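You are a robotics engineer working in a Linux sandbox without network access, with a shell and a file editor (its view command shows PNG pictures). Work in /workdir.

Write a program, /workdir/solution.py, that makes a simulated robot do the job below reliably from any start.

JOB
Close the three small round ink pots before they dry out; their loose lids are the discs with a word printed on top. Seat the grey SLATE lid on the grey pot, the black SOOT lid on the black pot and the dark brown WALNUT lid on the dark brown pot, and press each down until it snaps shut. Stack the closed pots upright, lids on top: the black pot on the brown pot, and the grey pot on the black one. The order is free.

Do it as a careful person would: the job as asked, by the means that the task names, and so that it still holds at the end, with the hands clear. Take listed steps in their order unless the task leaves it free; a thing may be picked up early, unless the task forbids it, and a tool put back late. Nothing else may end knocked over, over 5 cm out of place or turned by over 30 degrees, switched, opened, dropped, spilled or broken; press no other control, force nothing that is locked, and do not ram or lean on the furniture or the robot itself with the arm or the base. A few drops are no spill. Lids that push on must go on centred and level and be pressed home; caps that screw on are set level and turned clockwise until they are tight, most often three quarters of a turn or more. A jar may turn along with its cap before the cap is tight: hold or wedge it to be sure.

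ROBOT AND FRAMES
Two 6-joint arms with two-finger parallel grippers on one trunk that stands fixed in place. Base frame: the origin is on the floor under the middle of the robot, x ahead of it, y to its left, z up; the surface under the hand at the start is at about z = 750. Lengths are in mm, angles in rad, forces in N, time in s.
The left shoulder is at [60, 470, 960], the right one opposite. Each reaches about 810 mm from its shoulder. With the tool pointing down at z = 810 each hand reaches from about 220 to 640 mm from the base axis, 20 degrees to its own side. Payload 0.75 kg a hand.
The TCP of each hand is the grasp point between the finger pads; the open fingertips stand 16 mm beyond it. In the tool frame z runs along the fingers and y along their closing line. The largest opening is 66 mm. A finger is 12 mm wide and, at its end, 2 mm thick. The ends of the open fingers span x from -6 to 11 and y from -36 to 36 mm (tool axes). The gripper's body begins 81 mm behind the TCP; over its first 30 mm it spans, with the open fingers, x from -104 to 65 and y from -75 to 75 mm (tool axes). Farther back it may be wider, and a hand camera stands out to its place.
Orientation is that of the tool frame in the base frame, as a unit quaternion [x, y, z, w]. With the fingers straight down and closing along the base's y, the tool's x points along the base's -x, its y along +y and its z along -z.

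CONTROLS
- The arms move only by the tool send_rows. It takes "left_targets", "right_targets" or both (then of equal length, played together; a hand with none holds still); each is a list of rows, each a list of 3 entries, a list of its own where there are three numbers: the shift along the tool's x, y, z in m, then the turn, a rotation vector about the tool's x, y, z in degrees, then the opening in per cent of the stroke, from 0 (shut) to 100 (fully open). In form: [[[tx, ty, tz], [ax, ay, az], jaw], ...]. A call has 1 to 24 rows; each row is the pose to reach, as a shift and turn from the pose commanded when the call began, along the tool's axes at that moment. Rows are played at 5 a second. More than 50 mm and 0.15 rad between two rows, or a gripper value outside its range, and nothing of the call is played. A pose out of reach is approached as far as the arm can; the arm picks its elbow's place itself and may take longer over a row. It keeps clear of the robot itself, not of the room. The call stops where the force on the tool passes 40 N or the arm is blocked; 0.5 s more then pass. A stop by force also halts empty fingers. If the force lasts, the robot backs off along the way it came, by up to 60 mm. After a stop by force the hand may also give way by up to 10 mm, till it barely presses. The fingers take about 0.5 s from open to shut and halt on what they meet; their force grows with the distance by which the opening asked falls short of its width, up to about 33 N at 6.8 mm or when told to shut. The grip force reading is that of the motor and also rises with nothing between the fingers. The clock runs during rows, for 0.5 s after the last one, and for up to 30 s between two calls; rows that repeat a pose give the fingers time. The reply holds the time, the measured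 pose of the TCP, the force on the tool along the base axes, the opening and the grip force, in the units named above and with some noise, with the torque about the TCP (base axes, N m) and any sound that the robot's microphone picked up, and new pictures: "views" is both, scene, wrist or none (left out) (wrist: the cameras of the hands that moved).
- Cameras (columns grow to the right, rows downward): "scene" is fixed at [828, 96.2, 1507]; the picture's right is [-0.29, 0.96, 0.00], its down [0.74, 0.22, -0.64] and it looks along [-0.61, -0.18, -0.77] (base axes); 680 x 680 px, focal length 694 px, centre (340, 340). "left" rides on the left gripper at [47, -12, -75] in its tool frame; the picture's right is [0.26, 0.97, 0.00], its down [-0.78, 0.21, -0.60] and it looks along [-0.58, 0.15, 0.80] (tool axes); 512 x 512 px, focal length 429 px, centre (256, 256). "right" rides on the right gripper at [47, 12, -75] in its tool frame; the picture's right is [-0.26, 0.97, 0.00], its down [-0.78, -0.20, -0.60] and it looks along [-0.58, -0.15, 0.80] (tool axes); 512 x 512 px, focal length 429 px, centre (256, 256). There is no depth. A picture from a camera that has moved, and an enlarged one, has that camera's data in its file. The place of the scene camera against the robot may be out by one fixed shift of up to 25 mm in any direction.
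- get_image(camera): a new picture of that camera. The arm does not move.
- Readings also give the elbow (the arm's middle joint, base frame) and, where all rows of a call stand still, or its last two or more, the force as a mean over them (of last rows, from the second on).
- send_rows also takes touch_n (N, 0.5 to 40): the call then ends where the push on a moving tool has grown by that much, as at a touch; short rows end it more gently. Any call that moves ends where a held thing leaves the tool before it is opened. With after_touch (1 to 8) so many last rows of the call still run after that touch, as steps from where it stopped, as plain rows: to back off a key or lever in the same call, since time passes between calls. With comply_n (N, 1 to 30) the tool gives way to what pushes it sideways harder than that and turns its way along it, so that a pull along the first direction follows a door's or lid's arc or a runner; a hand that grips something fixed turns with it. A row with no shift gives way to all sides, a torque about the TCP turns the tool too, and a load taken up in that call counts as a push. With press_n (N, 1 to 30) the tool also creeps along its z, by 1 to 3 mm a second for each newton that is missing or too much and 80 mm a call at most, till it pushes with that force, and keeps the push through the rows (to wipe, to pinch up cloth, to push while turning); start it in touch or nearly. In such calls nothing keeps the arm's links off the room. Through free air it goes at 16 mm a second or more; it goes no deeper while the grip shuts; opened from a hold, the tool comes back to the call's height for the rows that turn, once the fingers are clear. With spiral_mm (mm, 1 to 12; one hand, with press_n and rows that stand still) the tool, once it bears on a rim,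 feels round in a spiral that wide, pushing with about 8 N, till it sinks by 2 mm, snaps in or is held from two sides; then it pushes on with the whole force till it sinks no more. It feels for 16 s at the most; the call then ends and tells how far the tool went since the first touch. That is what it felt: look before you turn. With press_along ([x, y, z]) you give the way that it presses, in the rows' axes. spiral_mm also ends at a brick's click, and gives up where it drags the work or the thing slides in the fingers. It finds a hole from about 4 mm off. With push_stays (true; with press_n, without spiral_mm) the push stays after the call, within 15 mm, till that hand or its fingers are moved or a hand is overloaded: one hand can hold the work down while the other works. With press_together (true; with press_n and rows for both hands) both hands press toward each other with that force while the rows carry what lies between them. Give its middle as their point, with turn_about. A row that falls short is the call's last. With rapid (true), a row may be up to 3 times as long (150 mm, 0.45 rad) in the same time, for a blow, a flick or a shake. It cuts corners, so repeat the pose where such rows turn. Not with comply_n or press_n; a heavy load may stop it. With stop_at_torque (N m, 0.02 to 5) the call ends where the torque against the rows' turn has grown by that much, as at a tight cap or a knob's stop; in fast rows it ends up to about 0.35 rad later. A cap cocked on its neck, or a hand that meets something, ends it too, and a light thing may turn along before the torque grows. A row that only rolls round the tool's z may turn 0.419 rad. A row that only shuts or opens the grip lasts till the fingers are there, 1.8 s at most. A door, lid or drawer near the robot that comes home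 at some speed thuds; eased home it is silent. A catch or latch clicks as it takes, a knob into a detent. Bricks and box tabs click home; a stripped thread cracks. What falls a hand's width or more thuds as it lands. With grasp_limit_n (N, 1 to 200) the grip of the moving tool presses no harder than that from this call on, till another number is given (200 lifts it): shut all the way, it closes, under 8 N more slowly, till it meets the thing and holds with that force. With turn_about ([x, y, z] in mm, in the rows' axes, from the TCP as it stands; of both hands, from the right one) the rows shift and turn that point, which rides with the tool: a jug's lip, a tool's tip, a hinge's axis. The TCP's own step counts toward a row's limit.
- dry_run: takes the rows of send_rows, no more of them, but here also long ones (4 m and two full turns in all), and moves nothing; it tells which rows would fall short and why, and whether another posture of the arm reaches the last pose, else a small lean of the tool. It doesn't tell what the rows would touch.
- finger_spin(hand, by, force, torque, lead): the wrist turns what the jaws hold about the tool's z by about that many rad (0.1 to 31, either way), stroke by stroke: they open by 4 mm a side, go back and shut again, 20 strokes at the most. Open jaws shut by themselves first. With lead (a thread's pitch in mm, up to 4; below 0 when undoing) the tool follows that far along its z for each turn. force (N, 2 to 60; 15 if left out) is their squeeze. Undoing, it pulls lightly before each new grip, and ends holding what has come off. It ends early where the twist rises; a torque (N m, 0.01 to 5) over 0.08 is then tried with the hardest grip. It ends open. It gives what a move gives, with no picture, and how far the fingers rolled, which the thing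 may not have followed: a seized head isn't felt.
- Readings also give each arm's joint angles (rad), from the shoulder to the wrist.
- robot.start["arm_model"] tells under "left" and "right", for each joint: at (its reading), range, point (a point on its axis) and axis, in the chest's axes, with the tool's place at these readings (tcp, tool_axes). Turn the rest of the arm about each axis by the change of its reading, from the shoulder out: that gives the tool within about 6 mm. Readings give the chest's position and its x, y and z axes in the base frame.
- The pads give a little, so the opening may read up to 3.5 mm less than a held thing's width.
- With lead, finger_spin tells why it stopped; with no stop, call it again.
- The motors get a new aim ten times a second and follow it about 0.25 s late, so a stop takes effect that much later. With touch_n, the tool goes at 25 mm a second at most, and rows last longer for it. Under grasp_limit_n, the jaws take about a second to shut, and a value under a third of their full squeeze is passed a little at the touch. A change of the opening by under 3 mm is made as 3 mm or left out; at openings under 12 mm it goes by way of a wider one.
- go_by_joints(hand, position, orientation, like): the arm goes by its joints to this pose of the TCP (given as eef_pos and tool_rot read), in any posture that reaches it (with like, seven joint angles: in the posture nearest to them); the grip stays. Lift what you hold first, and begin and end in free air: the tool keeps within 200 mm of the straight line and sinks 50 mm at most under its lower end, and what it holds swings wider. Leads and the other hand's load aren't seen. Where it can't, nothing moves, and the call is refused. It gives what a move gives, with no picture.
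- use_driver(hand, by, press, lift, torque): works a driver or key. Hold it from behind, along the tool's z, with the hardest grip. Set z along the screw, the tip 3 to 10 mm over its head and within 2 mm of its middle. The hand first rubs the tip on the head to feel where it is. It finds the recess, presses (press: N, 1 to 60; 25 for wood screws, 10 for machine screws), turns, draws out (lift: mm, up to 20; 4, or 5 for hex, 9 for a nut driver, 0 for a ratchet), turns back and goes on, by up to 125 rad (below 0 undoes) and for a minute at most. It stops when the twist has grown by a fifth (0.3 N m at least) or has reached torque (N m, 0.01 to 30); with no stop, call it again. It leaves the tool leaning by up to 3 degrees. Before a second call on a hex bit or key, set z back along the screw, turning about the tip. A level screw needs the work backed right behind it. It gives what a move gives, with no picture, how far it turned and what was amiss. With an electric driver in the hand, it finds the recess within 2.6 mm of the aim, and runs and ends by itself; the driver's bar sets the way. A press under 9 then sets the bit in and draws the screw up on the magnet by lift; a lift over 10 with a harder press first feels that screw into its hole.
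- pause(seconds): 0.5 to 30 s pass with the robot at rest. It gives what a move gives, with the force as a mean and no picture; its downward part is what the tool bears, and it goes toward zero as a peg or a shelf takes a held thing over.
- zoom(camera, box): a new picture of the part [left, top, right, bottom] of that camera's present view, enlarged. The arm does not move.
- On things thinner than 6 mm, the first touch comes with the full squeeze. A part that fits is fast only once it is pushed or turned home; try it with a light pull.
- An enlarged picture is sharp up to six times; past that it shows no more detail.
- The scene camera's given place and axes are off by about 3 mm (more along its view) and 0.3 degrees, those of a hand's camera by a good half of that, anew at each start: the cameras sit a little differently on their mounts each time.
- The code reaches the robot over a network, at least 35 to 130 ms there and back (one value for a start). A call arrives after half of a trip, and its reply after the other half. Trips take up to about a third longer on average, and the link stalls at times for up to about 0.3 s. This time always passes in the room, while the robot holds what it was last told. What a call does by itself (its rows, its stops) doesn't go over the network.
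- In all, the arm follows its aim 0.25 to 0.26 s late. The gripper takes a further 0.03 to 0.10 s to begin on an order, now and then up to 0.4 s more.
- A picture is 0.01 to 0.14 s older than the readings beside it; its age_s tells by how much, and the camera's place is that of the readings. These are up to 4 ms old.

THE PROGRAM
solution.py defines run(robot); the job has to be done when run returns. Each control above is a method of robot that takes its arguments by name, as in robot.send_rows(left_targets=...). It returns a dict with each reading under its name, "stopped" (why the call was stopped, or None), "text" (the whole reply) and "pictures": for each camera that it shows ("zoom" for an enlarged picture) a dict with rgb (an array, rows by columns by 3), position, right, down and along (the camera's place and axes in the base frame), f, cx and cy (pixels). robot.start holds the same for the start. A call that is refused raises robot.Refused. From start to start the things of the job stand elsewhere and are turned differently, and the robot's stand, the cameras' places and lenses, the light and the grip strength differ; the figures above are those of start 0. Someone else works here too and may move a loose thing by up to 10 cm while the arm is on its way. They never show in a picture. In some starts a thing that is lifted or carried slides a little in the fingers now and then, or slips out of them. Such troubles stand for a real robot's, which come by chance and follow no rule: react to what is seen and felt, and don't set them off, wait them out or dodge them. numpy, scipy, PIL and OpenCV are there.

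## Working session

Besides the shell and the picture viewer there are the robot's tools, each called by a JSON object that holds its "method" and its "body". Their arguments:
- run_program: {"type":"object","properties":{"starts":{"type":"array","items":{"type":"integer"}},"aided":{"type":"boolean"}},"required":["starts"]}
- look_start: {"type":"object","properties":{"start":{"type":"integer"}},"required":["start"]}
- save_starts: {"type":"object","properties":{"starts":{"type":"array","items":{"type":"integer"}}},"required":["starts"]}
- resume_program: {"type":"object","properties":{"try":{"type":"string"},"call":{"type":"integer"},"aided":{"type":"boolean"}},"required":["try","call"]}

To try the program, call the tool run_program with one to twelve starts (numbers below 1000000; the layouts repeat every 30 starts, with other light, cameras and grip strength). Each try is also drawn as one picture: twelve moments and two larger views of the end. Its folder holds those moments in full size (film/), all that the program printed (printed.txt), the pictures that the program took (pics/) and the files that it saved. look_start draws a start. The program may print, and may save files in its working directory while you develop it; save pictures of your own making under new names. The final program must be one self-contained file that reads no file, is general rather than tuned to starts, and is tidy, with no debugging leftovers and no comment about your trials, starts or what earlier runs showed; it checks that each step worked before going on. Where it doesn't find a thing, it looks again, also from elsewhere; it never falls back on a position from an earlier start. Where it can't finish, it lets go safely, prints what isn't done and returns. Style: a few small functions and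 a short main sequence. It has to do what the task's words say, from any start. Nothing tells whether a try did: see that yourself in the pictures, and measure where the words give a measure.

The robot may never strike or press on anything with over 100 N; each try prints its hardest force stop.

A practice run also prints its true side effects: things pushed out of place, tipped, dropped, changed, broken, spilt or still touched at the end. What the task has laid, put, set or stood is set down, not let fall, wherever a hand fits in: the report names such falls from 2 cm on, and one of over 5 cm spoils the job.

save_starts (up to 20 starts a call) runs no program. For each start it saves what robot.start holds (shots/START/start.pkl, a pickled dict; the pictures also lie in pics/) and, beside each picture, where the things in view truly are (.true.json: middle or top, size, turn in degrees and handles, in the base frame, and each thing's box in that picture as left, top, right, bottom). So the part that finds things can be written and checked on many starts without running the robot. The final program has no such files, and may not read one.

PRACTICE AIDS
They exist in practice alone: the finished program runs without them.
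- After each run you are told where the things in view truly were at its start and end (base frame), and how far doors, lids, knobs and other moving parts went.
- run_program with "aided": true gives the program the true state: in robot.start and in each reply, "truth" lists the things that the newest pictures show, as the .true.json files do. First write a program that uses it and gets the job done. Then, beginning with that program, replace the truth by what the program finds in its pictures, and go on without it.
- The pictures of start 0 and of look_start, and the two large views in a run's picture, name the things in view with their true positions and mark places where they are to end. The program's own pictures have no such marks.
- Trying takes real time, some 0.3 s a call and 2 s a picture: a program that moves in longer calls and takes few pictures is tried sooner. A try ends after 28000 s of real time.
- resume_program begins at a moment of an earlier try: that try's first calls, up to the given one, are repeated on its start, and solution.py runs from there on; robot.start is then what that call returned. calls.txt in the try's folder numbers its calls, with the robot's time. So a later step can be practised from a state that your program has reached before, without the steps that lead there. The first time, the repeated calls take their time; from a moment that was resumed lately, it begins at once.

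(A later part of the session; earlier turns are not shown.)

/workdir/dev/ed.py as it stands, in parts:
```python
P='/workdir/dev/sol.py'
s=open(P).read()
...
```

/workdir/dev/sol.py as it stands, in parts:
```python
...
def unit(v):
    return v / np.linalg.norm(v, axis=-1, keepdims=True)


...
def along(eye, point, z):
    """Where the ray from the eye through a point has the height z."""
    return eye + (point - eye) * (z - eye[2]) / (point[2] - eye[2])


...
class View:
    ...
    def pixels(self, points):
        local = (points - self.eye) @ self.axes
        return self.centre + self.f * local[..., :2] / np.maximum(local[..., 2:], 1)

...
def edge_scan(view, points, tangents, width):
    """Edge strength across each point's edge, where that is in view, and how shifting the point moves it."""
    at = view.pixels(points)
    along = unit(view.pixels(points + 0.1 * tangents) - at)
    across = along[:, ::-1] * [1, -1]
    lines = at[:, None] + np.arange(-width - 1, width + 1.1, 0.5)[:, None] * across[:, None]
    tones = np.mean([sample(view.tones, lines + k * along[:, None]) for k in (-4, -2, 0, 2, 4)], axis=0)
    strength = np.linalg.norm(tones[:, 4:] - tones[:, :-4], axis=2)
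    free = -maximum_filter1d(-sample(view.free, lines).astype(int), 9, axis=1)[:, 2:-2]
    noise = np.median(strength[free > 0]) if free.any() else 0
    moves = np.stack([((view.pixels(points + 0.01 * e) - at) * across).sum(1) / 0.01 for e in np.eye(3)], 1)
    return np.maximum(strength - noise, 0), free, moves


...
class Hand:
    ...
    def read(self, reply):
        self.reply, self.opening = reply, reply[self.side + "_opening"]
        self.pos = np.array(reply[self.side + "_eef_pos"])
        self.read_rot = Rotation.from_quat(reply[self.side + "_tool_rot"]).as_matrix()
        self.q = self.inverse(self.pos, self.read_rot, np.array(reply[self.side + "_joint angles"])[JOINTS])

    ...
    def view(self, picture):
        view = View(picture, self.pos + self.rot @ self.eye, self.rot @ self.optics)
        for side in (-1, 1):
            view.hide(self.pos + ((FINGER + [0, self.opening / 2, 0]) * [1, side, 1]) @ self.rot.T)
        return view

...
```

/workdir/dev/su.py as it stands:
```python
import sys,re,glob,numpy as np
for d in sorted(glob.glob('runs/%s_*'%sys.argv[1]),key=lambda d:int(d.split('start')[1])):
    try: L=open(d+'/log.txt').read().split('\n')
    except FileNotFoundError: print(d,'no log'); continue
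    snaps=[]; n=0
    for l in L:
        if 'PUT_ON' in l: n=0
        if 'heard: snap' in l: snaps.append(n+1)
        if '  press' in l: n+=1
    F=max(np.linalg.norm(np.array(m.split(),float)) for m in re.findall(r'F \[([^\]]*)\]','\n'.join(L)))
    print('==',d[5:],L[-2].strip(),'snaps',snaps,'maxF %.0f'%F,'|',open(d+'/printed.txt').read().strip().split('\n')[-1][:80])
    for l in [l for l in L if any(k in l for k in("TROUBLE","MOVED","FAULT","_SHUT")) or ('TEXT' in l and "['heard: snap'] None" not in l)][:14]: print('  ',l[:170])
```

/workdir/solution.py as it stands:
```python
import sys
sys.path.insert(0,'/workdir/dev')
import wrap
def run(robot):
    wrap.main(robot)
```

{"method": "run_program", "body": {"starts": [16,28,15,17], "aided": true}}

```text
start 16: the program ran to its end; ended at 509 s after 365 calls; force stops 0; side effects: none; picture: runs/028_start16/film.png
truly, at the start (base frame, mm): walnut ink pot middle [480.0, 120.0, 758.0], turned 141.0 degrees; soot ink pot middle [440.0, -92.0, 759.0], turned 63.0 degrees; slate ink pot middle [434.0, -213.0, 757.0], turned -46.0 degrees; walnut ink pot lid middle [360.0, 40.0, 753.0], turned -90.0 degrees; soot ink pot lid middle [360.0, -100.0, 753.0], turned -90.0 degrees; slate ink pot lid middle [360.0, -240.0, 753.0], turned -90.0 degrees; chipboard card middle [595.0, 195.0, 750.0], turned -87.0 degrees; washi tape roll middle [410.0, -360.0, 757.0], turned -90.0 degrees; album tie middle [643.0, 81.0, 752.0]; journal card middle [635.0, -21.0, 766.0], turned 114.0 degrees; red album page middle [644.0, -37.0, 766.0], turned to 180.5 degrees (shut 0.0, open 180.0); album cover middle [642.0, -37.0, 756.0], turned to 180.5 degrees (shut 0.0, open 180.0); album tie middle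 [662.0, 73.0, 752.0]; chipboard tag middle [585.0, 330.0, 750.0], turned -2.0 degrees; chipboard card middle [690.0, 200.0, 750.0], turned -94.0 degrees
truly, at the end (base frame, mm): walnut ink pot middle [482.0, 121.0, 758.0], turned 141.0 degrees; soot ink pot middle [483.0, 121.0, 776.0], turned 93.0 degrees; slate ink pot middle [483.0, 123.0, 794.0], turned -3.0 degrees; walnut ink pot lid middle [482.0, 121.0, 764.0], turned -117.0 degrees; soot ink pot lid middle [483.0, 121.0, 784.0], turned -66.0 degrees; washi tape roll middle [410.0, -360.0, 757.0], turned -90.0 degrees; slate ink pot lid middle [483.0, 123.0, 800.0], turned -51.0 degrees; rubber stamp middle [575.0, -625.0, 764.0], turned -84.0 degrees; chipboard card middle [595.0, 195.0, 750.0], turned -87.0 degrees; rubber stamp middle [635.0, -622.0, 764.0], turned -95.0 degrees; album tie middle [659.0, -307.0, 753.0]
truly, parts that move: red album page turns from 0 (shut) to 180 (open) degrees: 180.5 at the start, 180.5 to 180.5 on the way, 180.5 at the end; album cover turns from 0 (shut) to 180 (open) degrees: 180.5 at the start, 180.5 to 180.5 on the way, 180.5 at the end; striped album page turns from 0 (shut) to 180 (open) degrees: -0 at the start, -0 to -0 on the way, -0 at the end; olive album page turns from 0 (shut) to 180 (open) degrees: -0 at the start, -0 to -0 on the way, -0 at the end; brown album page turns from 0 (shut) to 180 (open) degrees: -0 at the start, -0 to -0 on the way, -0 at the end
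Trouble: nothing is in the fingers
The pots are closed and stacked.

start 28: the program ran to its end; ended at 540 s after 401 calls; force stops 0; side effects: none; picture: runs/028_start28/film.png
truly, at the start (base frame, mm): walnut ink pot middle [509.0, -18.0, 758.0], turned -78.0 degrees; soot ink pot middle [503.0, -85.0, 759.0], turned 30.0 degrees; slate ink pot middle [483.0, -201.0, 757.0], turned 174.0 degrees; walnut ink pot lid middle [410.0, 90.0, 753.0], turned -90.0 degrees; soot ink pot lid middle [410.0, -50.0, 753.0], turned -90.0 degrees; slate ink pot lid middle [410.0, -190.0, 753.0], turned -90.0 degrees; washi tape roll middle [460.0, -310.0, 757.0], turned -90.0 degrees; chipboard card middle [645.0, 245.0, 750.0], turned -87.0 degrees; album tie middle [693.0, 131.0, 752.0]; journal card middle [685.0, 29.0, 766.0], turned 114.0 degrees; red album page middle [694.0, 13.0, 766.0], turned to 180.5 degrees (shut 0.0, open 180.0); album tie middle [712.0, 123.0, 752.0]; album cover middle [692.0, 13.0, 756.0], turned to 180.5 degrees (shut 0.0, open 180.0); chipboard tag middle [635.0, 380.0, 750.0], turned -2.0 degrees; album tie middle [709.0, -257.0, 753.0]; chipboard card middle [740.0, 250.0, 750.0], turned -94.0 degrees
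truly, at the end (base frame, mm): walnut ink pot middle [509.0, -21.0, 758.0], turned -77.0 degrees; soot ink pot middle [510.0, -20.0, 777.0], turned 22.0 degrees; slate ink pot middle [512.0, -22.0, 795.0], turned -174.0 degrees; walnut ink pot lid middle [509.0, -21.0, 764.0], turned -102.0 degrees; soot ink pot lid middle [510.0, -20.0, 784.0], turned -97.0 degrees; washi tape roll middle [460.0, -310.0, 757.0], turned -90.0 degrees; rubber stamp middle [625.0, -575.0, 764.0], turned -84.0 degrees
truly, parts that move: red album page turns from 0 (shut) to 180 (open) degrees: 180.5 at the start, 180.5 to 180.5 on the way, 180.5 at the end; album cover turns from 0 (shut) to 180 (open) degrees: 180.5 at the start, 180.5 to 180.5 on the way, 180.5 at the end; striped album page turns from 0 (shut) to 180 (open) degrees: -0 at the start, -0 to -0 on the way, -0 at the end; olive album page turns from 0 (shut) to 180 (open) degrees: -0 at the start, -0 to -0 on the way, -0 at the end; brown album page turns from 0 (shut) to 180 (open) degrees: -0 at the start, -0 to -0 on the way, -0 at the end
Trouble: it is not where it was
Trouble: the soot pot is not where it was
Trouble: nothing is in the fingers
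Trouble: nothing is in the fingers
The pots are closed and stacked.

start 15: the program ran to its end; ended at 460 s after 347 calls; force stops 0; side effects: none; picture: runs/028_start15/film.png
truly, at the start (base frame, mm): walnut ink pot middle [407.0, 209.0, 758.0], turned -37.0 degrees; soot ink pot middle [485.0, -59.0, 759.0], turned 55.0 degrees; slate ink pot middle [489.0, -287.0, 757.0], turned 48.0 degrees; walnut ink pot lid middle [360.0, 90.0, 753.0], turned -90.0 degrees; soot ink pot lid middle [360.0, -50.0, 753.0], turned -90.0 degrees; washi tape roll middle [410.0, -310.0, 757.0], turned -90.0 degrees; slate ink pot lid middle [360.0, -190.0, 753.0], turned -90.0 degrees; journal card middle [635.0, 29.0, 766.0], turned 114.0 degrees; red album page middle [644.0, 13.0, 766.0], turned to 180.5 degrees (shut 0.0, open 180.0); album tie middle [643.0, 131.0, 752.0]; album cover middle [642.0, 13.0, 756.0], turned to 180.5 degrees (shut 0.0, open 180.0); chipboard card middle [595.0, 245.0, 750.0], turned -87.0 degrees; album tie middle [662.0, 123.0, 752.0]; album tie middle [659.0, -257.0, 753.0]; album tie middle [678.0, -280.0, 753.0]; chipboard card middle [690.0, 250.0, 750.0], turned -94.0 degrees
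truly, at the end (base frame, mm): walnut ink pot middle [405.0, 210.0, 758.0], turned -36.0 degrees; soot ink pot middle [406.0, 209.0, 777.0], turned 73.0 degrees; slate ink pot middle [405.0, 208.0, 795.0], turned 105.0 degrees; walnut ink pot lid middle [405.0, 210.0, 764.0], turned -75.0 degrees; soot ink pot lid middle [406.0, 209.0, 784.0], turned -68.0 degrees; washi tape roll middle [410.0, -310.0, 757.0], turned -90.0 degrees; slate ink pot lid middle [405.0, 208.0, 800.0], turned -54.0 degrees; rubber stamp middle [575.0, -575.0, 764.0], turned -84.0 degrees; chipboard card middle [595.0, 245.0, 750.0], turned -87.0 degrees; rubber stamp middle [635.0, -572.0, 764.0], turned -95.0 degrees
truly, parts that move: red album page turns from 0 (shut) to 180 (open) degrees: 180.5 at the start, 180.5 to 180.5 on the way, 180.5 at the end; album cover turns from 0 (shut) to 180 (open) degrees: 180.5 at the start, 180.5 to 180.5 on the way, 180.5 at the end; striped album page turns from 0 (shut) to 180 (open) degrees: -0 at the start, -0 to -0 on the way, -0 at the end; olive album page turns from 0 (shut) to 180 (open) degrees: -0 at the start, -0 to -0 on the way, -0 at the end; brown album page turns from 0 (shut) to 180 (open) degrees: -0 at the start, -0 to -0 on the way, -0 at the end
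Trouble: it is not where it was
Trouble: nothing is in the fingers
Trouble: nothing is in the fingers
The pots are closed and stacked.

start 17: the program ran to its end; ended at 935 s after 440 calls; force stops 0; side effects: ink pot tipped; picture: runs/028_start17/film.png
truly, at the start (base frame, mm): walnut ink pot middle [315.0, 150.0, 758.0], turned -169.0 degrees; soot ink pot middle [421.0, -24.0, 759.0], turned -178.0 degrees; slate ink pot middle [461.0, -261.0, 757.0], turned -130.0 degrees; walnut ink pot lid middle [310.0, 90.0, 753.0], turned -90.0 degrees; soot ink pot lid middle [310.0, -50.0, 753.0], turned -90.0 degrees; washi tape roll middle [360.0, -310.0, 757.0], turned -90.0 degrees; slate ink pot lid middle [310.0, -190.0, 753.0], turned -90.0 degrees; album tie middle [609.0, -257.0, 753.0]; journal card middle [585.0, 30.0, 766.0], turned 114.0 degrees; red album page middle [594.0, 13.0, 766.0], turned to 180.5 degrees (shut 0.0, open 180.0); album tie middle [593.0, 131.0, 752.0]; chipboard card middle [545.0, 245.0, 750.0], turned -87.0 degrees; album tie middle [628.0, -280.0, 753.0]; album cover middle [592.0, 13.0, 756.0], turned to 180.5 degrees (shut 0.0, open 180.0); album tie middle [612.0, 124.0, 752.0]; striped album page middle [660.0, -133.0, 782.0], turned to -0.0 degrees (shut 0.0, open 180.0)
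truly, at the end (base frame, mm): walnut ink pot middle [314.0, 150.0, 758.0], turned -169.0 degrees; soot ink pot middle [315.0, 149.0, 777.0], turned -175.0 degrees; slate ink pot middle [305.0, 98.0, 770.0], turned -56.0 degrees; walnut ink pot lid middle [314.0, 150.0, 764.0], turned -86.0 degrees; soot ink pot lid middle [315.0, 149.0, 784.0], turned -96.0 degrees; washi tape roll middle [360.0, -310.0, 757.0], turned -90.0 degrees; colored pencil middle [335.0, 634.0, 753.0], turned -117.0 degrees; chipboard tag middle [535.0, 380.0, 750.0], turned -2.0 degrees; torn blotted tag middle [528.0, 515.0, 750.0], turned -76.0 degrees; rubber stamp middle [525.0, -575.0, 764.0], turned -84.0 degrees; colored pencil middle [348.0, 701.0, 753.0], turned -103.0 degrees; chipboard card middle [545.0, 245.0, 750.0], turned -87.0 degrees; rubber stamp middle [585.0, -572.0, 764.0], turned -95.0 degrees; slate ink pot lid middle [310.0, 101.0, 771.0], turned -55.0 degrees; colored pencil middle [355.0, 745.0, 753.0], turned -97.0 degrees; chipboard tag middle [645.0, 380.0, 750.0], turned 3.0 degrees
truly, parts that move: red album page turns from 0 (shut) to 180 (open) degrees: 180.5 at the start, 180.5 to 180.5 on the way, 180.5 at the end; album cover turns from 0 (shut) to 180 (open) degrees: 180.5 at the start, 180.5 to 180.5 on the way, 180.5 at the end; striped album page turns from 0 (shut) to 180 (open) degrees: -0 at the start, -0 to -0 on the way, -0 at the end; hole punch lever turns from 0 (shut) to 22 (open) degrees: -0 at the start, -0 to -0 on the way, -0 at the end; olive album page turns from 0 (shut) to 180 (open) degrees: -0 at the start, -0 to -0 on the way, -0 at the end; brown album page turns from 0 (shut) to 180 (open) degrees: -0 at the start, -0 to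 -0 on the way, -0 at the end
Trouble: nothing is in the fingers
Trouble: nothing is in the fingers
Trouble: the slate lid is not where it was
Trouble: the slate lid is nowhere to be seen
Trouble: the slate lid is nowhere to be seen
Trouble: the slate lid is nowhere to be seen
Not done: the slate lid is not on the soot lid.
The finished stack was not seen.
```

View /workdir/runs/028_start17/film.png

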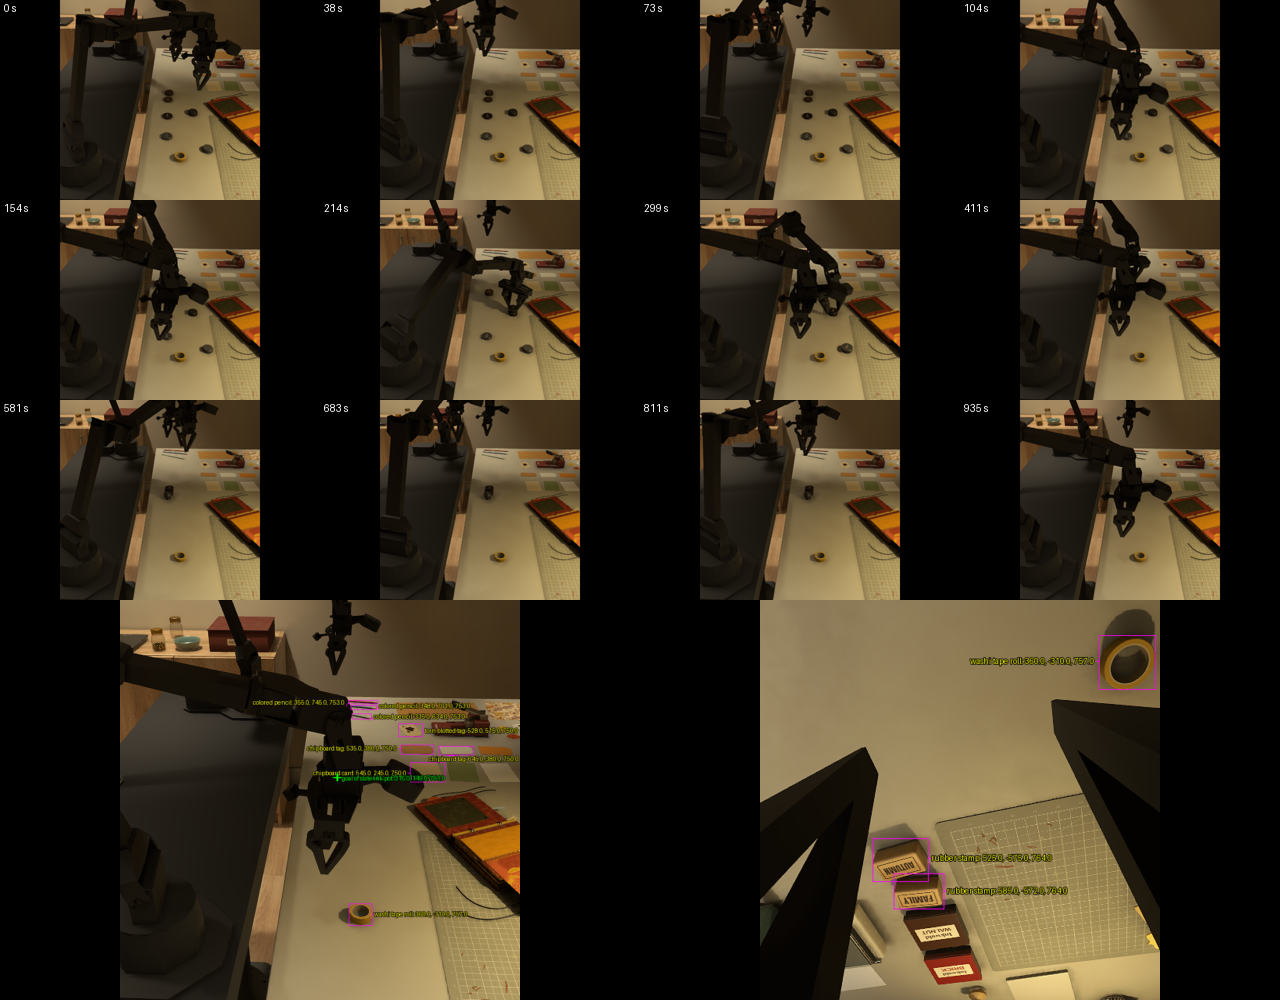

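```bash
cd /workdir && python3 dev/su.py 028; grep -n -A12 -B8 "FAULT" runs/028_start17/log.txt | tail -40 | cut -c1-220
```

```text
== 028_start15 460.3 #345 END cpu 108.22 snaps [1, 1] maxF 31 | The pots are closed and stacked.
     55.3 #42 FAULT deaf
     59.0 #43 TEXT ['heard: xxxx'] None
     69.9 #51 SET_DOWN_SHUT left walnut lid walnut pot
    123.0 #78 MOVED soot ink pot [485.0, -59.0, 759.0] [430.0, 1.0, 759.0]
    123.0 #79 TROUBLE in sight : it is not where it was
    151.6 #103 FAULT slip
    156.3 #104 TROUBLE in carry : nothing is in the fingers
    312.0 #225 FAULT slip
    316.2 #226 TROUBLE in carry : nothing is in the fingers
== 028_start16 509.1 #363 END cpu 108.59 snaps [1, 1, 1] maxF 30 | The pots are closed and stacked.
     47.5 #31 FAULT slip
     52.3 #32 TROUBLE in check_load : nothing is in the fingers
    282.6 #196 FAULT deaf
    286.4 #197 TEXT ['heard: xxxx'] None
    297.5 #205 SET_DOWN_SHUT right slate lid slate pot
    396.0 #279 TEXT ['heard: pop'] None
    484.8 #344 FAULT slip
== 028_start17 935.2 #438 END cpu 524.70 snaps [1, 1, 1] maxF 28 | The finished stack was not seen.
    115.9 #55 FAULT slip
    120.3 #56 TROUBLE in check_load : nothing is in the fingers
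    402.7 #276 FAULT slip
    407.1 #277 TROUBLE in carry : nothing is in the fingers
    421.9 #287 TROUBLE in inspect : the slate lid is not where it was
    574.0 #339 TROUBLE in find : the slate lid is nowhere to be seen
    748.0 #387 TROUBLE in find : the slate lid is nowhere to be seen
    900.2 #437 TROUBLE in find : the slate lid is nowhere to be seen
== 028_start28 540.1 #399 END cpu 172.25 snaps [1, 1] maxF 33 | The pots are closed and stacked.
     61.5 #45 FAULT deaf
     65.1 #46 TEXT ['heard: xxxx'] None
     75.6 #54 SET_DOWN_SHUT right walnut lid walnut pot
    138.6 #85 MOVED soot ink pot [503.0, -85.0, 759.0] [452.0, -119.0, 759.0]
    138.6 #86 TROUBLE in sight : it is not where it was
    158.7 #105 TROUBLE in inspect : the soot pot is not where it was
    258.5 #176 FAULT slip
    263.2 #177 TROUBLE in check_load : nothing is in the fingers
    396.4 #282 FAULT slip
    401.4 #283 TROUBLE in check_load : nothing is in the fingers
64- 112.2 #51   lower left [313.5  86.8 769.1] err [ 0.1 -0.2 -1.3] rot [ 0.2 -0.1 -0.2] F [ 1. -3.  6.]
65- 112.2 #52    fit sight h7 [311.9  89.3 749.1] d [ 0.1  0.  -0.1] tilt [-0.   0.1] score 0.66
66- 114.0 #53   lower left [313.5  86.9 766.1] err [-0.   0.4 -0.5] rot [ 0.4  0.1 -0.4] F [ 0. -2.  7.]
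67- 114.0 #54    fit sight h7 [311.9  89.4 748.9] d [ 0.   0.1 -0.1] tilt [ 0.  -0.1] score 0.67
68- 115.9 #55   grip 0 42.80 33.10
69: 115.9 #55 FAULT slip
70- 120.3 #56   move left [315.4  88.2 798.7] err [ 0.2 -1.1  2. ] q5 0.99 F [ 2. -4. -8.] open 0.00
71- 120.3 #56 TROUBLE in check_load : nothing is in the fingers
72- 120.3 #56 FREE_HANDS
73- 121.9 #57   grip 56.00 55.80 0.00
74- 123.5 #58   move left [316.   86.7 836.4] err [-0.5  1.3 -1.5] q5 1.08 F [-1. -0. -9.] open 55.80
75- 123.5 #58 =====TRANSFER walnut lid walnut pot
76- 123.5 #58 FIND walnut lid walnut pot
77- 123.5 #58  posture left cost 0.00 lean -0.00 swing [0. 0.] rho [458. 411.]
78- 123.5 #58  posture right cost 2.56 lean 27.50 swing [0. 0.] rho [614. 670.]
79- 123.5 #58 INSPECT left walnut lid
80- 123.5 #58 SCAN left [314.1  89.2 757. ] 130.00
81- 125.8 #59   move left [265.8 128.9 896. ] err [ 1.6  3.5 -1.4] q5 1.11 F [  9. -15.  -2.] open 55.80
--
406- 399.3 #273   move left [315.6  -3.  802.8] err [-0.7  2.  -4.5] q5 1.21 F [  1.  -3. -10.] open 39.60
407- 399.3 #274    fit check_load h16 [313.4   2.4 777.4] d [0.2 0.2 1.1] tilt [-0.5 -0.4] score 0.66
408- 399.3 #274    load [ 3.5  0.2 20.9] [ 0.3 -0.3] open 39.60
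409- 399.3 #274 PUT_ON left slate lid soot lid
410- 399.3 #274 SIGHT_UNDER left slate lid soot lid
411- 399.3 #274 CARRY left slate lid [322.1 142.9 804.7]
412- 401.1 #275   move left [317.3  34.5 802.9] err [-0.1  0.1 -2.8] q5 1.10 F [ 11. -20.  -6.] open 39.60 ([314.0, 38.0], [790.0, 797.0], 0) ([315.0, 149.0], [781.0, 788.0], 0)
413- 402.7 #276   move left [319.6  69.6 819.5] err [-0.2  0.8  0.7] q5 1.06 F [ 10. -18.  -6.] open 39.60 ([315.0, 74.0], [810.0, 817.0], 0) ([315.0, 149.0], [781.0, 788.0], 0)
414: 402.7 #276 FAULT slip
415- 407.1 #277   move left [322.  104.8 819.5] err [-1.  -1.8  2.2] q5 0.98 F [  8. -12.  -6.] open 0.00 ([310.0, 101.0], [746.0, 796.0], 89) ([315.0, 149.0], [781.0, 788.0], 0)
416- 407.1 #277 TROUBLE in carry : nothing is in the fingers
417- 407.1 #277 FREE_HANDS
418- 408.9 #278   grip 56.00 55.80 0.00
419- 410.6 #279   move left [320.8 102.8 857. ] err [ 0.4  0.8 -2. ] q5 1.08 F [ -1.   0. -10.] open 55.80
420- 410.6 #279 =====TRANSFER slate lid soot lid
421- 410.6 #279 FIND slate lid soot lid
422- 410.6 #279  posture left cost 0.00 lean -0.00 swing [0. 0.] rho [447. 411.]
423- 410.6 #279  posture right cost 2.56 lean 27.50 swing [0. 0.] rho [631. 670.]
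424- 410.6 #279 INSPECT left slate lid
425- 410.6 #279 SCAN left [319.  105.8 766. ] 130.00
426- 412.7 #280   move left [269.6 144.  896. ] err [ 1.8 -1.3  2.3] q5 1.09 F [  9. -13.  -4.] open 55.80
```

```bash
cd /workdir && grep -n -A16 -B16 "heard: pop" runs/028_start16/log.txt | cut -c1-230; tail -32 runs/028_start16/log.txt | cut -c1-200
```

```text
421- 383.5 #268   move left [412.8  45.  807.4] err [-1.   0.3 -1.4] q5 1.31 F [ 17. -22.  -5.] open 42.80 ([410.0, 51.0], [792.0, 802.0], 3) ([481.0, 121.0], [761.0, 768.0], 0)
422- 385.1 #269   move left [437.3  67.9 807.4] err [-1.6  0.5 -0.2] q5 1.30 F [ 10. -12.  -6.] open 42.80 ([434.0, 73.0], [794.0, 803.0], 2) ([481.0, 121.0], [761.0, 768.0], 0)
423- 386.8 #270   move left [461.8  90.8 807.4] err [ 0.6 -0.7  3.5] q5 1.31 F [-12.  10.   1.] open 42.80 ([461.0, 95.0], [798.0, 807.0], 2) ([481.0, 121.0], [761.0, 768.0], 0)
424- 388.7 #271   move left [486.2 113.6 811.3] err [ 0.9  0.2 -1.2] q5 1.34 F [-21.  16.   1.] open 42.80 ([485.0, 118.0], [797.0, 806.0], 2) ([481.0, 121.0], [761.0, 768.0], 0)
425- 388.7 #272    fit check_load h20 [484.8 115.6 784.8] d [-0.1  0.1  0.1] tilt [ 0.2 -0.7] score 0.77
426- 388.7 #272    load [ 2.1  0.3 25.4] [ 1.3 -1.2] open 42.80
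427- 388.7 #272    fit sight_under h18 [482.1 117.7 750.2] d [ 0.5  0.4 -0.1] tilt [0. 0.] score 0.48
428- 390.7 #273   lower left [485.8 115.  805.2] err [-0.9 -0.6 -1.2] rot [0.3 0.6 0.1] F [ 5. -6.  2.] ([483.0, 119.0], [791.0, 800.0], 2) ([481.0, 121.0], [761.0, 768.0], 0)
429- 390.7 #274    fit check_load h20 [482.3 116.  778.7] d [-0.1 -0.   0. ] tilt [ 2.1 -0.2] score 0.76
430- 390.7 #274    load [ 2.2  0.2 25.4] [ 0.2 -0.2] open 42.80
431- 392.4 #275   lower left [484.5 115.7 800.2] err [ 0.1 -1.2  1.2] rot [ 0.9  1.4 -0. ] F [ 7. -5.  2.] ([483.0, 119.0], [788.0, 797.0], 2) ([481.0, 121.0], [761.0, 768.0], 0)
432- 392.4 #276    fit check_load h20 [482.4 116.4 776.1] d [ 0.1 -0.  -0. ] tilt [-0.2 -1. ] score 0.79
433- 392.4 #276    load [ 2.1  0.3 25.4] [ 1.3 -1.2] open 42.90
434- 394.2 #277   lower left [484.5 116.1 797.2] err [ 0.8 -1.4  2.6] rot [ 0.1  0.4 -0. ] F [ 3. -4.  4.] ([483.0, 119.0], [787.0, 796.0], 2) ([481.0, 121.0], [761.0, 768.0], 0)
435- 394.2 #278    fit check_load h20 [482.9 116.2 774.5] d [ 0. -0.  0.] tilt [ 0.4 -0. ] score 0.78
436- 394.2 #278    load [ 2.1  0.3 25.4] [ 1.3 -1.2] open 42.80
437: 396.0 #279 TEXT ['heard: pop'] None
438- 396.0 #279   lower left [484.4 116.2 795.2] err [-0.3  0.4 -2.7] rot [0.1 0.2 0.3] F [ 8. -6.  4.] ([482.0, 121.0], [780.0, 788.0], 2) ([481.0, 121.0], [760.0, 768.0], 0)
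439- 396.0 #280    fit check_load h20 [481.8 118.  767.2] d [ 0.  -0.1  0. ] tilt [1.2 0.3] score 0.74
440- 396.0 #280    load [ 2.   0.2 25.4] [ 0.8 -0.2] open 42.90
441- 397.8 #281 TEXT ['heard: snap'] None
442- 397.8 #281   lower left [483.9 116.2 793.2] err [ 0.1  0.  -1.2] rot [ 0.4  0.4 -0. ] F [ 16. -13.   4.] ([482.0, 121.0], [780.0, 787.0], 1) ([481.0, 121.0], [760.0, 767.0], 0)
443- 400.2 #282   grip 56.00 55.90 0.10
444- 401.9 #283   move left [483.6 116.5 827.8] err [-0.8  0.4 -2.1] q5 1.34 F [ 3. -2. -6.] open 55.90 ([482.0, 121.0], [780.0, 788.0], 0) ([481.0, 121.0], [761.0, 768.0], 0)
445- 401.9 #284    fit sight h38 [482.9 117.8 749.8] d [ 2.3  0.1 -0.4] tilt [-0.3  0.3] score 0.70
446- 401.9 #284 FREE_HANDS
447- 401.9 #284 =====TRANSFER slate lid soot lid
448- 401.9 #284 FIND slate lid soot lid
449- 401.9 #284  posture left cost 167.84 lean 43.54 swing [ 0. 80.] rho [782. 550.]
450- 401.9 #284  posture right cost 15.89 lean 43.54 swing [80.  0.] rho [453. 724.]
451- 405.8 #285   move left [300. 430. 980.] err [-1.5 -0.1 -1.5] q5 1.29 F [10. -4.  0.] open 55.90
452- 405.8 #285 MOVE_ASIDE right slate lid
453- 405.8 #285 SCAN right [362.2   1.  750. ] 130.00
 489.6 #346 SIGHT_UNDER left slate lid soot lid
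 489.6 #346 CARRY left slate lid [484.4 116.4 805.6]
 491.4 #347   move left [483.1 117.3 836.9] err [-0.7  1.4 -2.8] q5 1.30 F [ 19. -15.  -5.] open 40.00 ([483.0, 121.0], [812.0, 819.0], 0) ([483.0, 121.0], [780.0, 788.0], 0)
 491.4 #348    fit check_load h16 [483.5 118.1 802.9] d [-0.  0.  0.] tilt [ 0.4 -0.8] score 0.77
 491.4 #348    load [-1.5  0.2 31.2] [-0.2 -0.4] open 40.00
 491.4 #348    fit sight_under h38 [483.4 118.5 749.8] d [ 1.5  0.1 -0.3] tilt [ 0.  -0.1] score 0.60
 493.3 #349   lower left [483.6 118.3 830.6] err [-1.8 -0.8  1. ] rot [-0.2  0.1  0.1] F [ 19. -17.  -4.] ([483.0, 119.0], [809.0, 816.0], 1) ([483.0, 121.0], [780.0, 788.0], 0)
 493.3 #350    fit check_load h16 [483.  116.4 800.4] d [-0. -0.  0.] tilt [0.1 0.3] score 0.78
 493.3 #350    load [-1.5  0.2 31.2] [-0.1 -0.3] open 40.00
 495.2 #351   lower left [482.8 118.9 825.6] err [0.8 0.1 2.7] rot [-0.2 -0.   0.2] F [ 3. -3.  5.] ([485.0, 121.0], [806.0, 813.0], 1) ([483.0, 121.0], [780.0, 788.0], 0)
 495.2 #352    fit check_load h16 [484.9 117.9 797.1] d [ 0.  0. -0.] tilt [-0.1  0.1] score 0.79
 495.2 #352    load [-1.5  0.2 31.2] [-0.1 -0.4] open 40.00
 497.0 #353   lower left [482.3 119.4 822.6] err [ 1.2  0.7 -0.6] rot [ 0.2 -0.1  0.1] F [ 3. -2.  5.] ([484.0, 122.0], [799.0, 807.0], 0) ([483.0, 121.0], [780.0, 788.0], 0)
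 497.0 #354    fit check_load h16 [484.8 119.2 790.7] d [ 0. -0. -0.] tilt [-0.1 -0.2] score 0.77
 497.0 #354    load [-1.6  0.2 31.3] [-0.1 -0.4] open 40.00
 498.9 #355   lower left [482.1 119.6 820.6] err [ 0.2  0.8 -1.2] rot [0.2 0.2 0.1] F [-2.  1.  3.] ([483.0, 122.0], [797.0, 804.0], 0) ([483.0, 121.0], [780.0, 788.0], 0)
 498.9 #356    fit check_load h16 [483.5 119.4 788.1] d [ 0.  0. -0.] tilt [ 0.1 -0.2] score 0.78
 498.9 #356    load [-1.6  0.2 31.3] [-0.1 -0.5] open 40.00
 501.3 #357   grip 56.00 56.10 0.10
 502.9 #358   move left [482.2 121.  854.1] err [ 1.2 -1.8  0.4] q5 1.33 F [ 5. -3. -6.] open 56.10 ([483.0, 123.0], [796.0, 803.0], 0) ([483.0, 121.0], [780.0, 787.0], 0)
 502.9 #359    fit sight h54 [482.9 120.  749.9] d [1.  1.5 0.2] tilt [ 0.3 -0.2] score 0.71
 502.9 #359 FREE_HANDS
 502.9 #359 FIND slate lid
 502.9 #359 INSPECT left slate lid
 502.9 #359 SCAN left [483.4 119.7 803.5] 130.00
 505.2 #360   move left [426.3 142.  896. ] err [ 2.1 -0.7  1.7] q5 1.27 F [ 14. -12.  -1.] open 56.10
 505.2 #362    id [508.9 109.2 760. ] ['walnut pot', 'walnut lid', 'soot pot', 'soot lid', 'slate pot', 'slate lid'] [484.8 120.5 750.6] [ 0.  -0.2] merit 1.44 ([483.0, 123.0], [796.0, 803.0], 0)
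 505.2 #362 FREE_HANDS
 505.2 #362 FREE_HANDS
 505.2 #362 FREE_HANDS
 509.1 #363   move left [300. 430. 980.] err [-1.3 -0.7 -1.1] q5 1.30 F [12. -4.  1.] open 56.10
 509.1 #363 END cpu 108.59
```

```bash
cd /workdir && cat dev/slide.py; for r in 024 025 028; do python3 dev/slide.py $r | cut -c1-200 | head -30; done
```

```text
import sys,re,glob,numpy as np
for f in sorted(glob.glob('runs/%s_*/log.txt'%sys.argv[1])):
    prev=None
    for l in open(f):
        if 'PICK' in l: prev=None
        if ' press ' in l: prev=None
        m=re.search(r'#(\d+)    load \[(.*?)\] \[(.*?)\] open (\S+)',l)
        if m:
            v=np.array((m[2]+' '+m[3]).split(),float)
            if prev is not None and (np.linalg.norm((v-prev)[:3])>1.0 or np.linalg.norm((v-prev)[3:])>2.5): print(f[5:-8],m[1],prev,v,m[4])
            prev=v
024_start13 102 [ 2.4 -0.  15.8 -0.4  0. ] [ 1.9 -0.3 15.7 -4.2 -1.2] 42.70
024_start28 105 [ 2.2 -0.  16.5 -5.3  0.1] [ 2.4 -0.  16.6 -7.9  0.1] 42.60
024_start28 144 [ 3.  -0.  16.5  0.1  0.1] [ 3.1 -0.1 16.7 -2.8  0. ] 40.60
024_start3 79 [ 3.   0.  16.2 -2.4 -0.3] [ 2.4  0.3 16.3 -5.7  0.6] 42.50
024_start3 82 [ 2.4  0.3 16.3 -5.7  0.6] [ 2.9  0.1 16.3 -2.2 -0.3] 42.50
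025_start1 165 [ 1.7 -0.  16.7 -0.   0.6] [ 1.5 -0.1 18.9  2.9  1.2] 40.60
025_start10 46 [ 3.3  0.1 16.2  0.1  0. ] [ 2.7  0.3 16.1 -3.7  0.8] 42.90
025_start10 98 [ 4.1 -0.1 16.9 -8.9  0.2] [ 3.9 -0.1 16.9 -6.  -0.1] 42.90
025_start10 116 [ 3.9 -0.1 16.9 -5.9 -0. ] [ 4.1 -0.2 16.9 -9.1  0.3] 42.90
025_start10 160 [ 2.2 -0.1 16.4 -2.3 -0.1] [ 1.6 -0.5 16.1 -7.1 -0.2] 40.70
025_start11 93 [ 3.2  0.  15.7 -2.4  0.1] [ 2.6 -0.3 15.5 -6.3 -1.1] 42.80
025_start11 154 [ 3.3 -0.1 16.2  0.2  0.7] [ 2.9 -0.3 16.2 -3.3 -0.4] 40.70
025_start12 109 [ 4.3 -0.1 16.4 -7.2  0.1] [  3.1  -0.7  17.2 -10.6  -2.5] 42.80
025_start2 163 [ 3.2 -0.  16.5 -0.   0.2] [ 2.7 -0.3 16.4 -3.9 -1. ] 40.60
025_start4 45 [ 2.3  0.  16.7 -0.3  0.3] [ 1.7  0.3 16.8 -3.3  1.4] 42.80
025_start4 89 [ 5.3  0.  16.3  1.   0.6] [ 5.   0.2 16.2 -1.8  1.5] 42.80
025_start4 161 [ 4.1 -0.1 16.1  0.6  0.7] [ 3.6 -0.3 16.  -3.  -0.1] 41.00
025_start9 42 [ 2.6  0.  16.6  0.3 -0.3] [ 2.1  0.3 16.5 -3.1  0.8] 42.60
025_start9 45 [ 2.1  0.3 16.5 -3.1  0.8] [ 2.6  0.  16.6  0.4 -0.3] 42.60
025_start9 162 [ 2.6 -0.1 17.1  0.2  0.3] [ 2.2 -0.4 16.7 -4.5  0. ] 40.50
028_start16 154 [ 3.  -0.1 16.8  2.2  1.3] [ 2.7 -0.2 16.6 -1.2  0.2] 42.80
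028_start16 346 [ 1.9  0.1 20.6  0.1  0.1] [-1.6  0.2 31.2  0.  -0.3] 40.00
028_start17 175 [ 3.2 -0.  16.4 -0.4  0.3] [ 2.5 -0.3 16.7 -3.7 -0.8] 40.70
028_start28 144 [ 3.9 -0.3 16.9  3.7  1. ] [ 3.7 -0.4 16.3 -1.8  0.3] 42.60
028_start28 251 [ 3.  -0.2 16.7  0.3  2. ] [ 2.5 -0.4 16.8 -3.   0.6] 40.60
```

```bash
cd /workdir && echo '{}' > dev/faults.json && python3 - <<'E'
p='dev/sol.py'; s=open(p).read()
a='''    along = unit(view.pixels(points + 0.1 * tangents) - at)
    across = along[:, ::-1] * [1, -1]
'''
b='''    lengthwise = unit(view.pixels(points + 0.1 * tangents) - at)
    across = lengthwise[:, ::-1] * [1, -1]
'''
assert a in s; s=s.replace(a,b)
a='lines + k * along[:, None]'; assert a in s; s=s.replace(a,'lines + k * lengthwise[:, None]')
open(p,'w').write(s)
E
cp dev/sol.py dev/sol_v29.py && cp dev/sol.py solution.py && python3 -c "import solution" && wc -l solution.py
```

```text
817 solution.py
```

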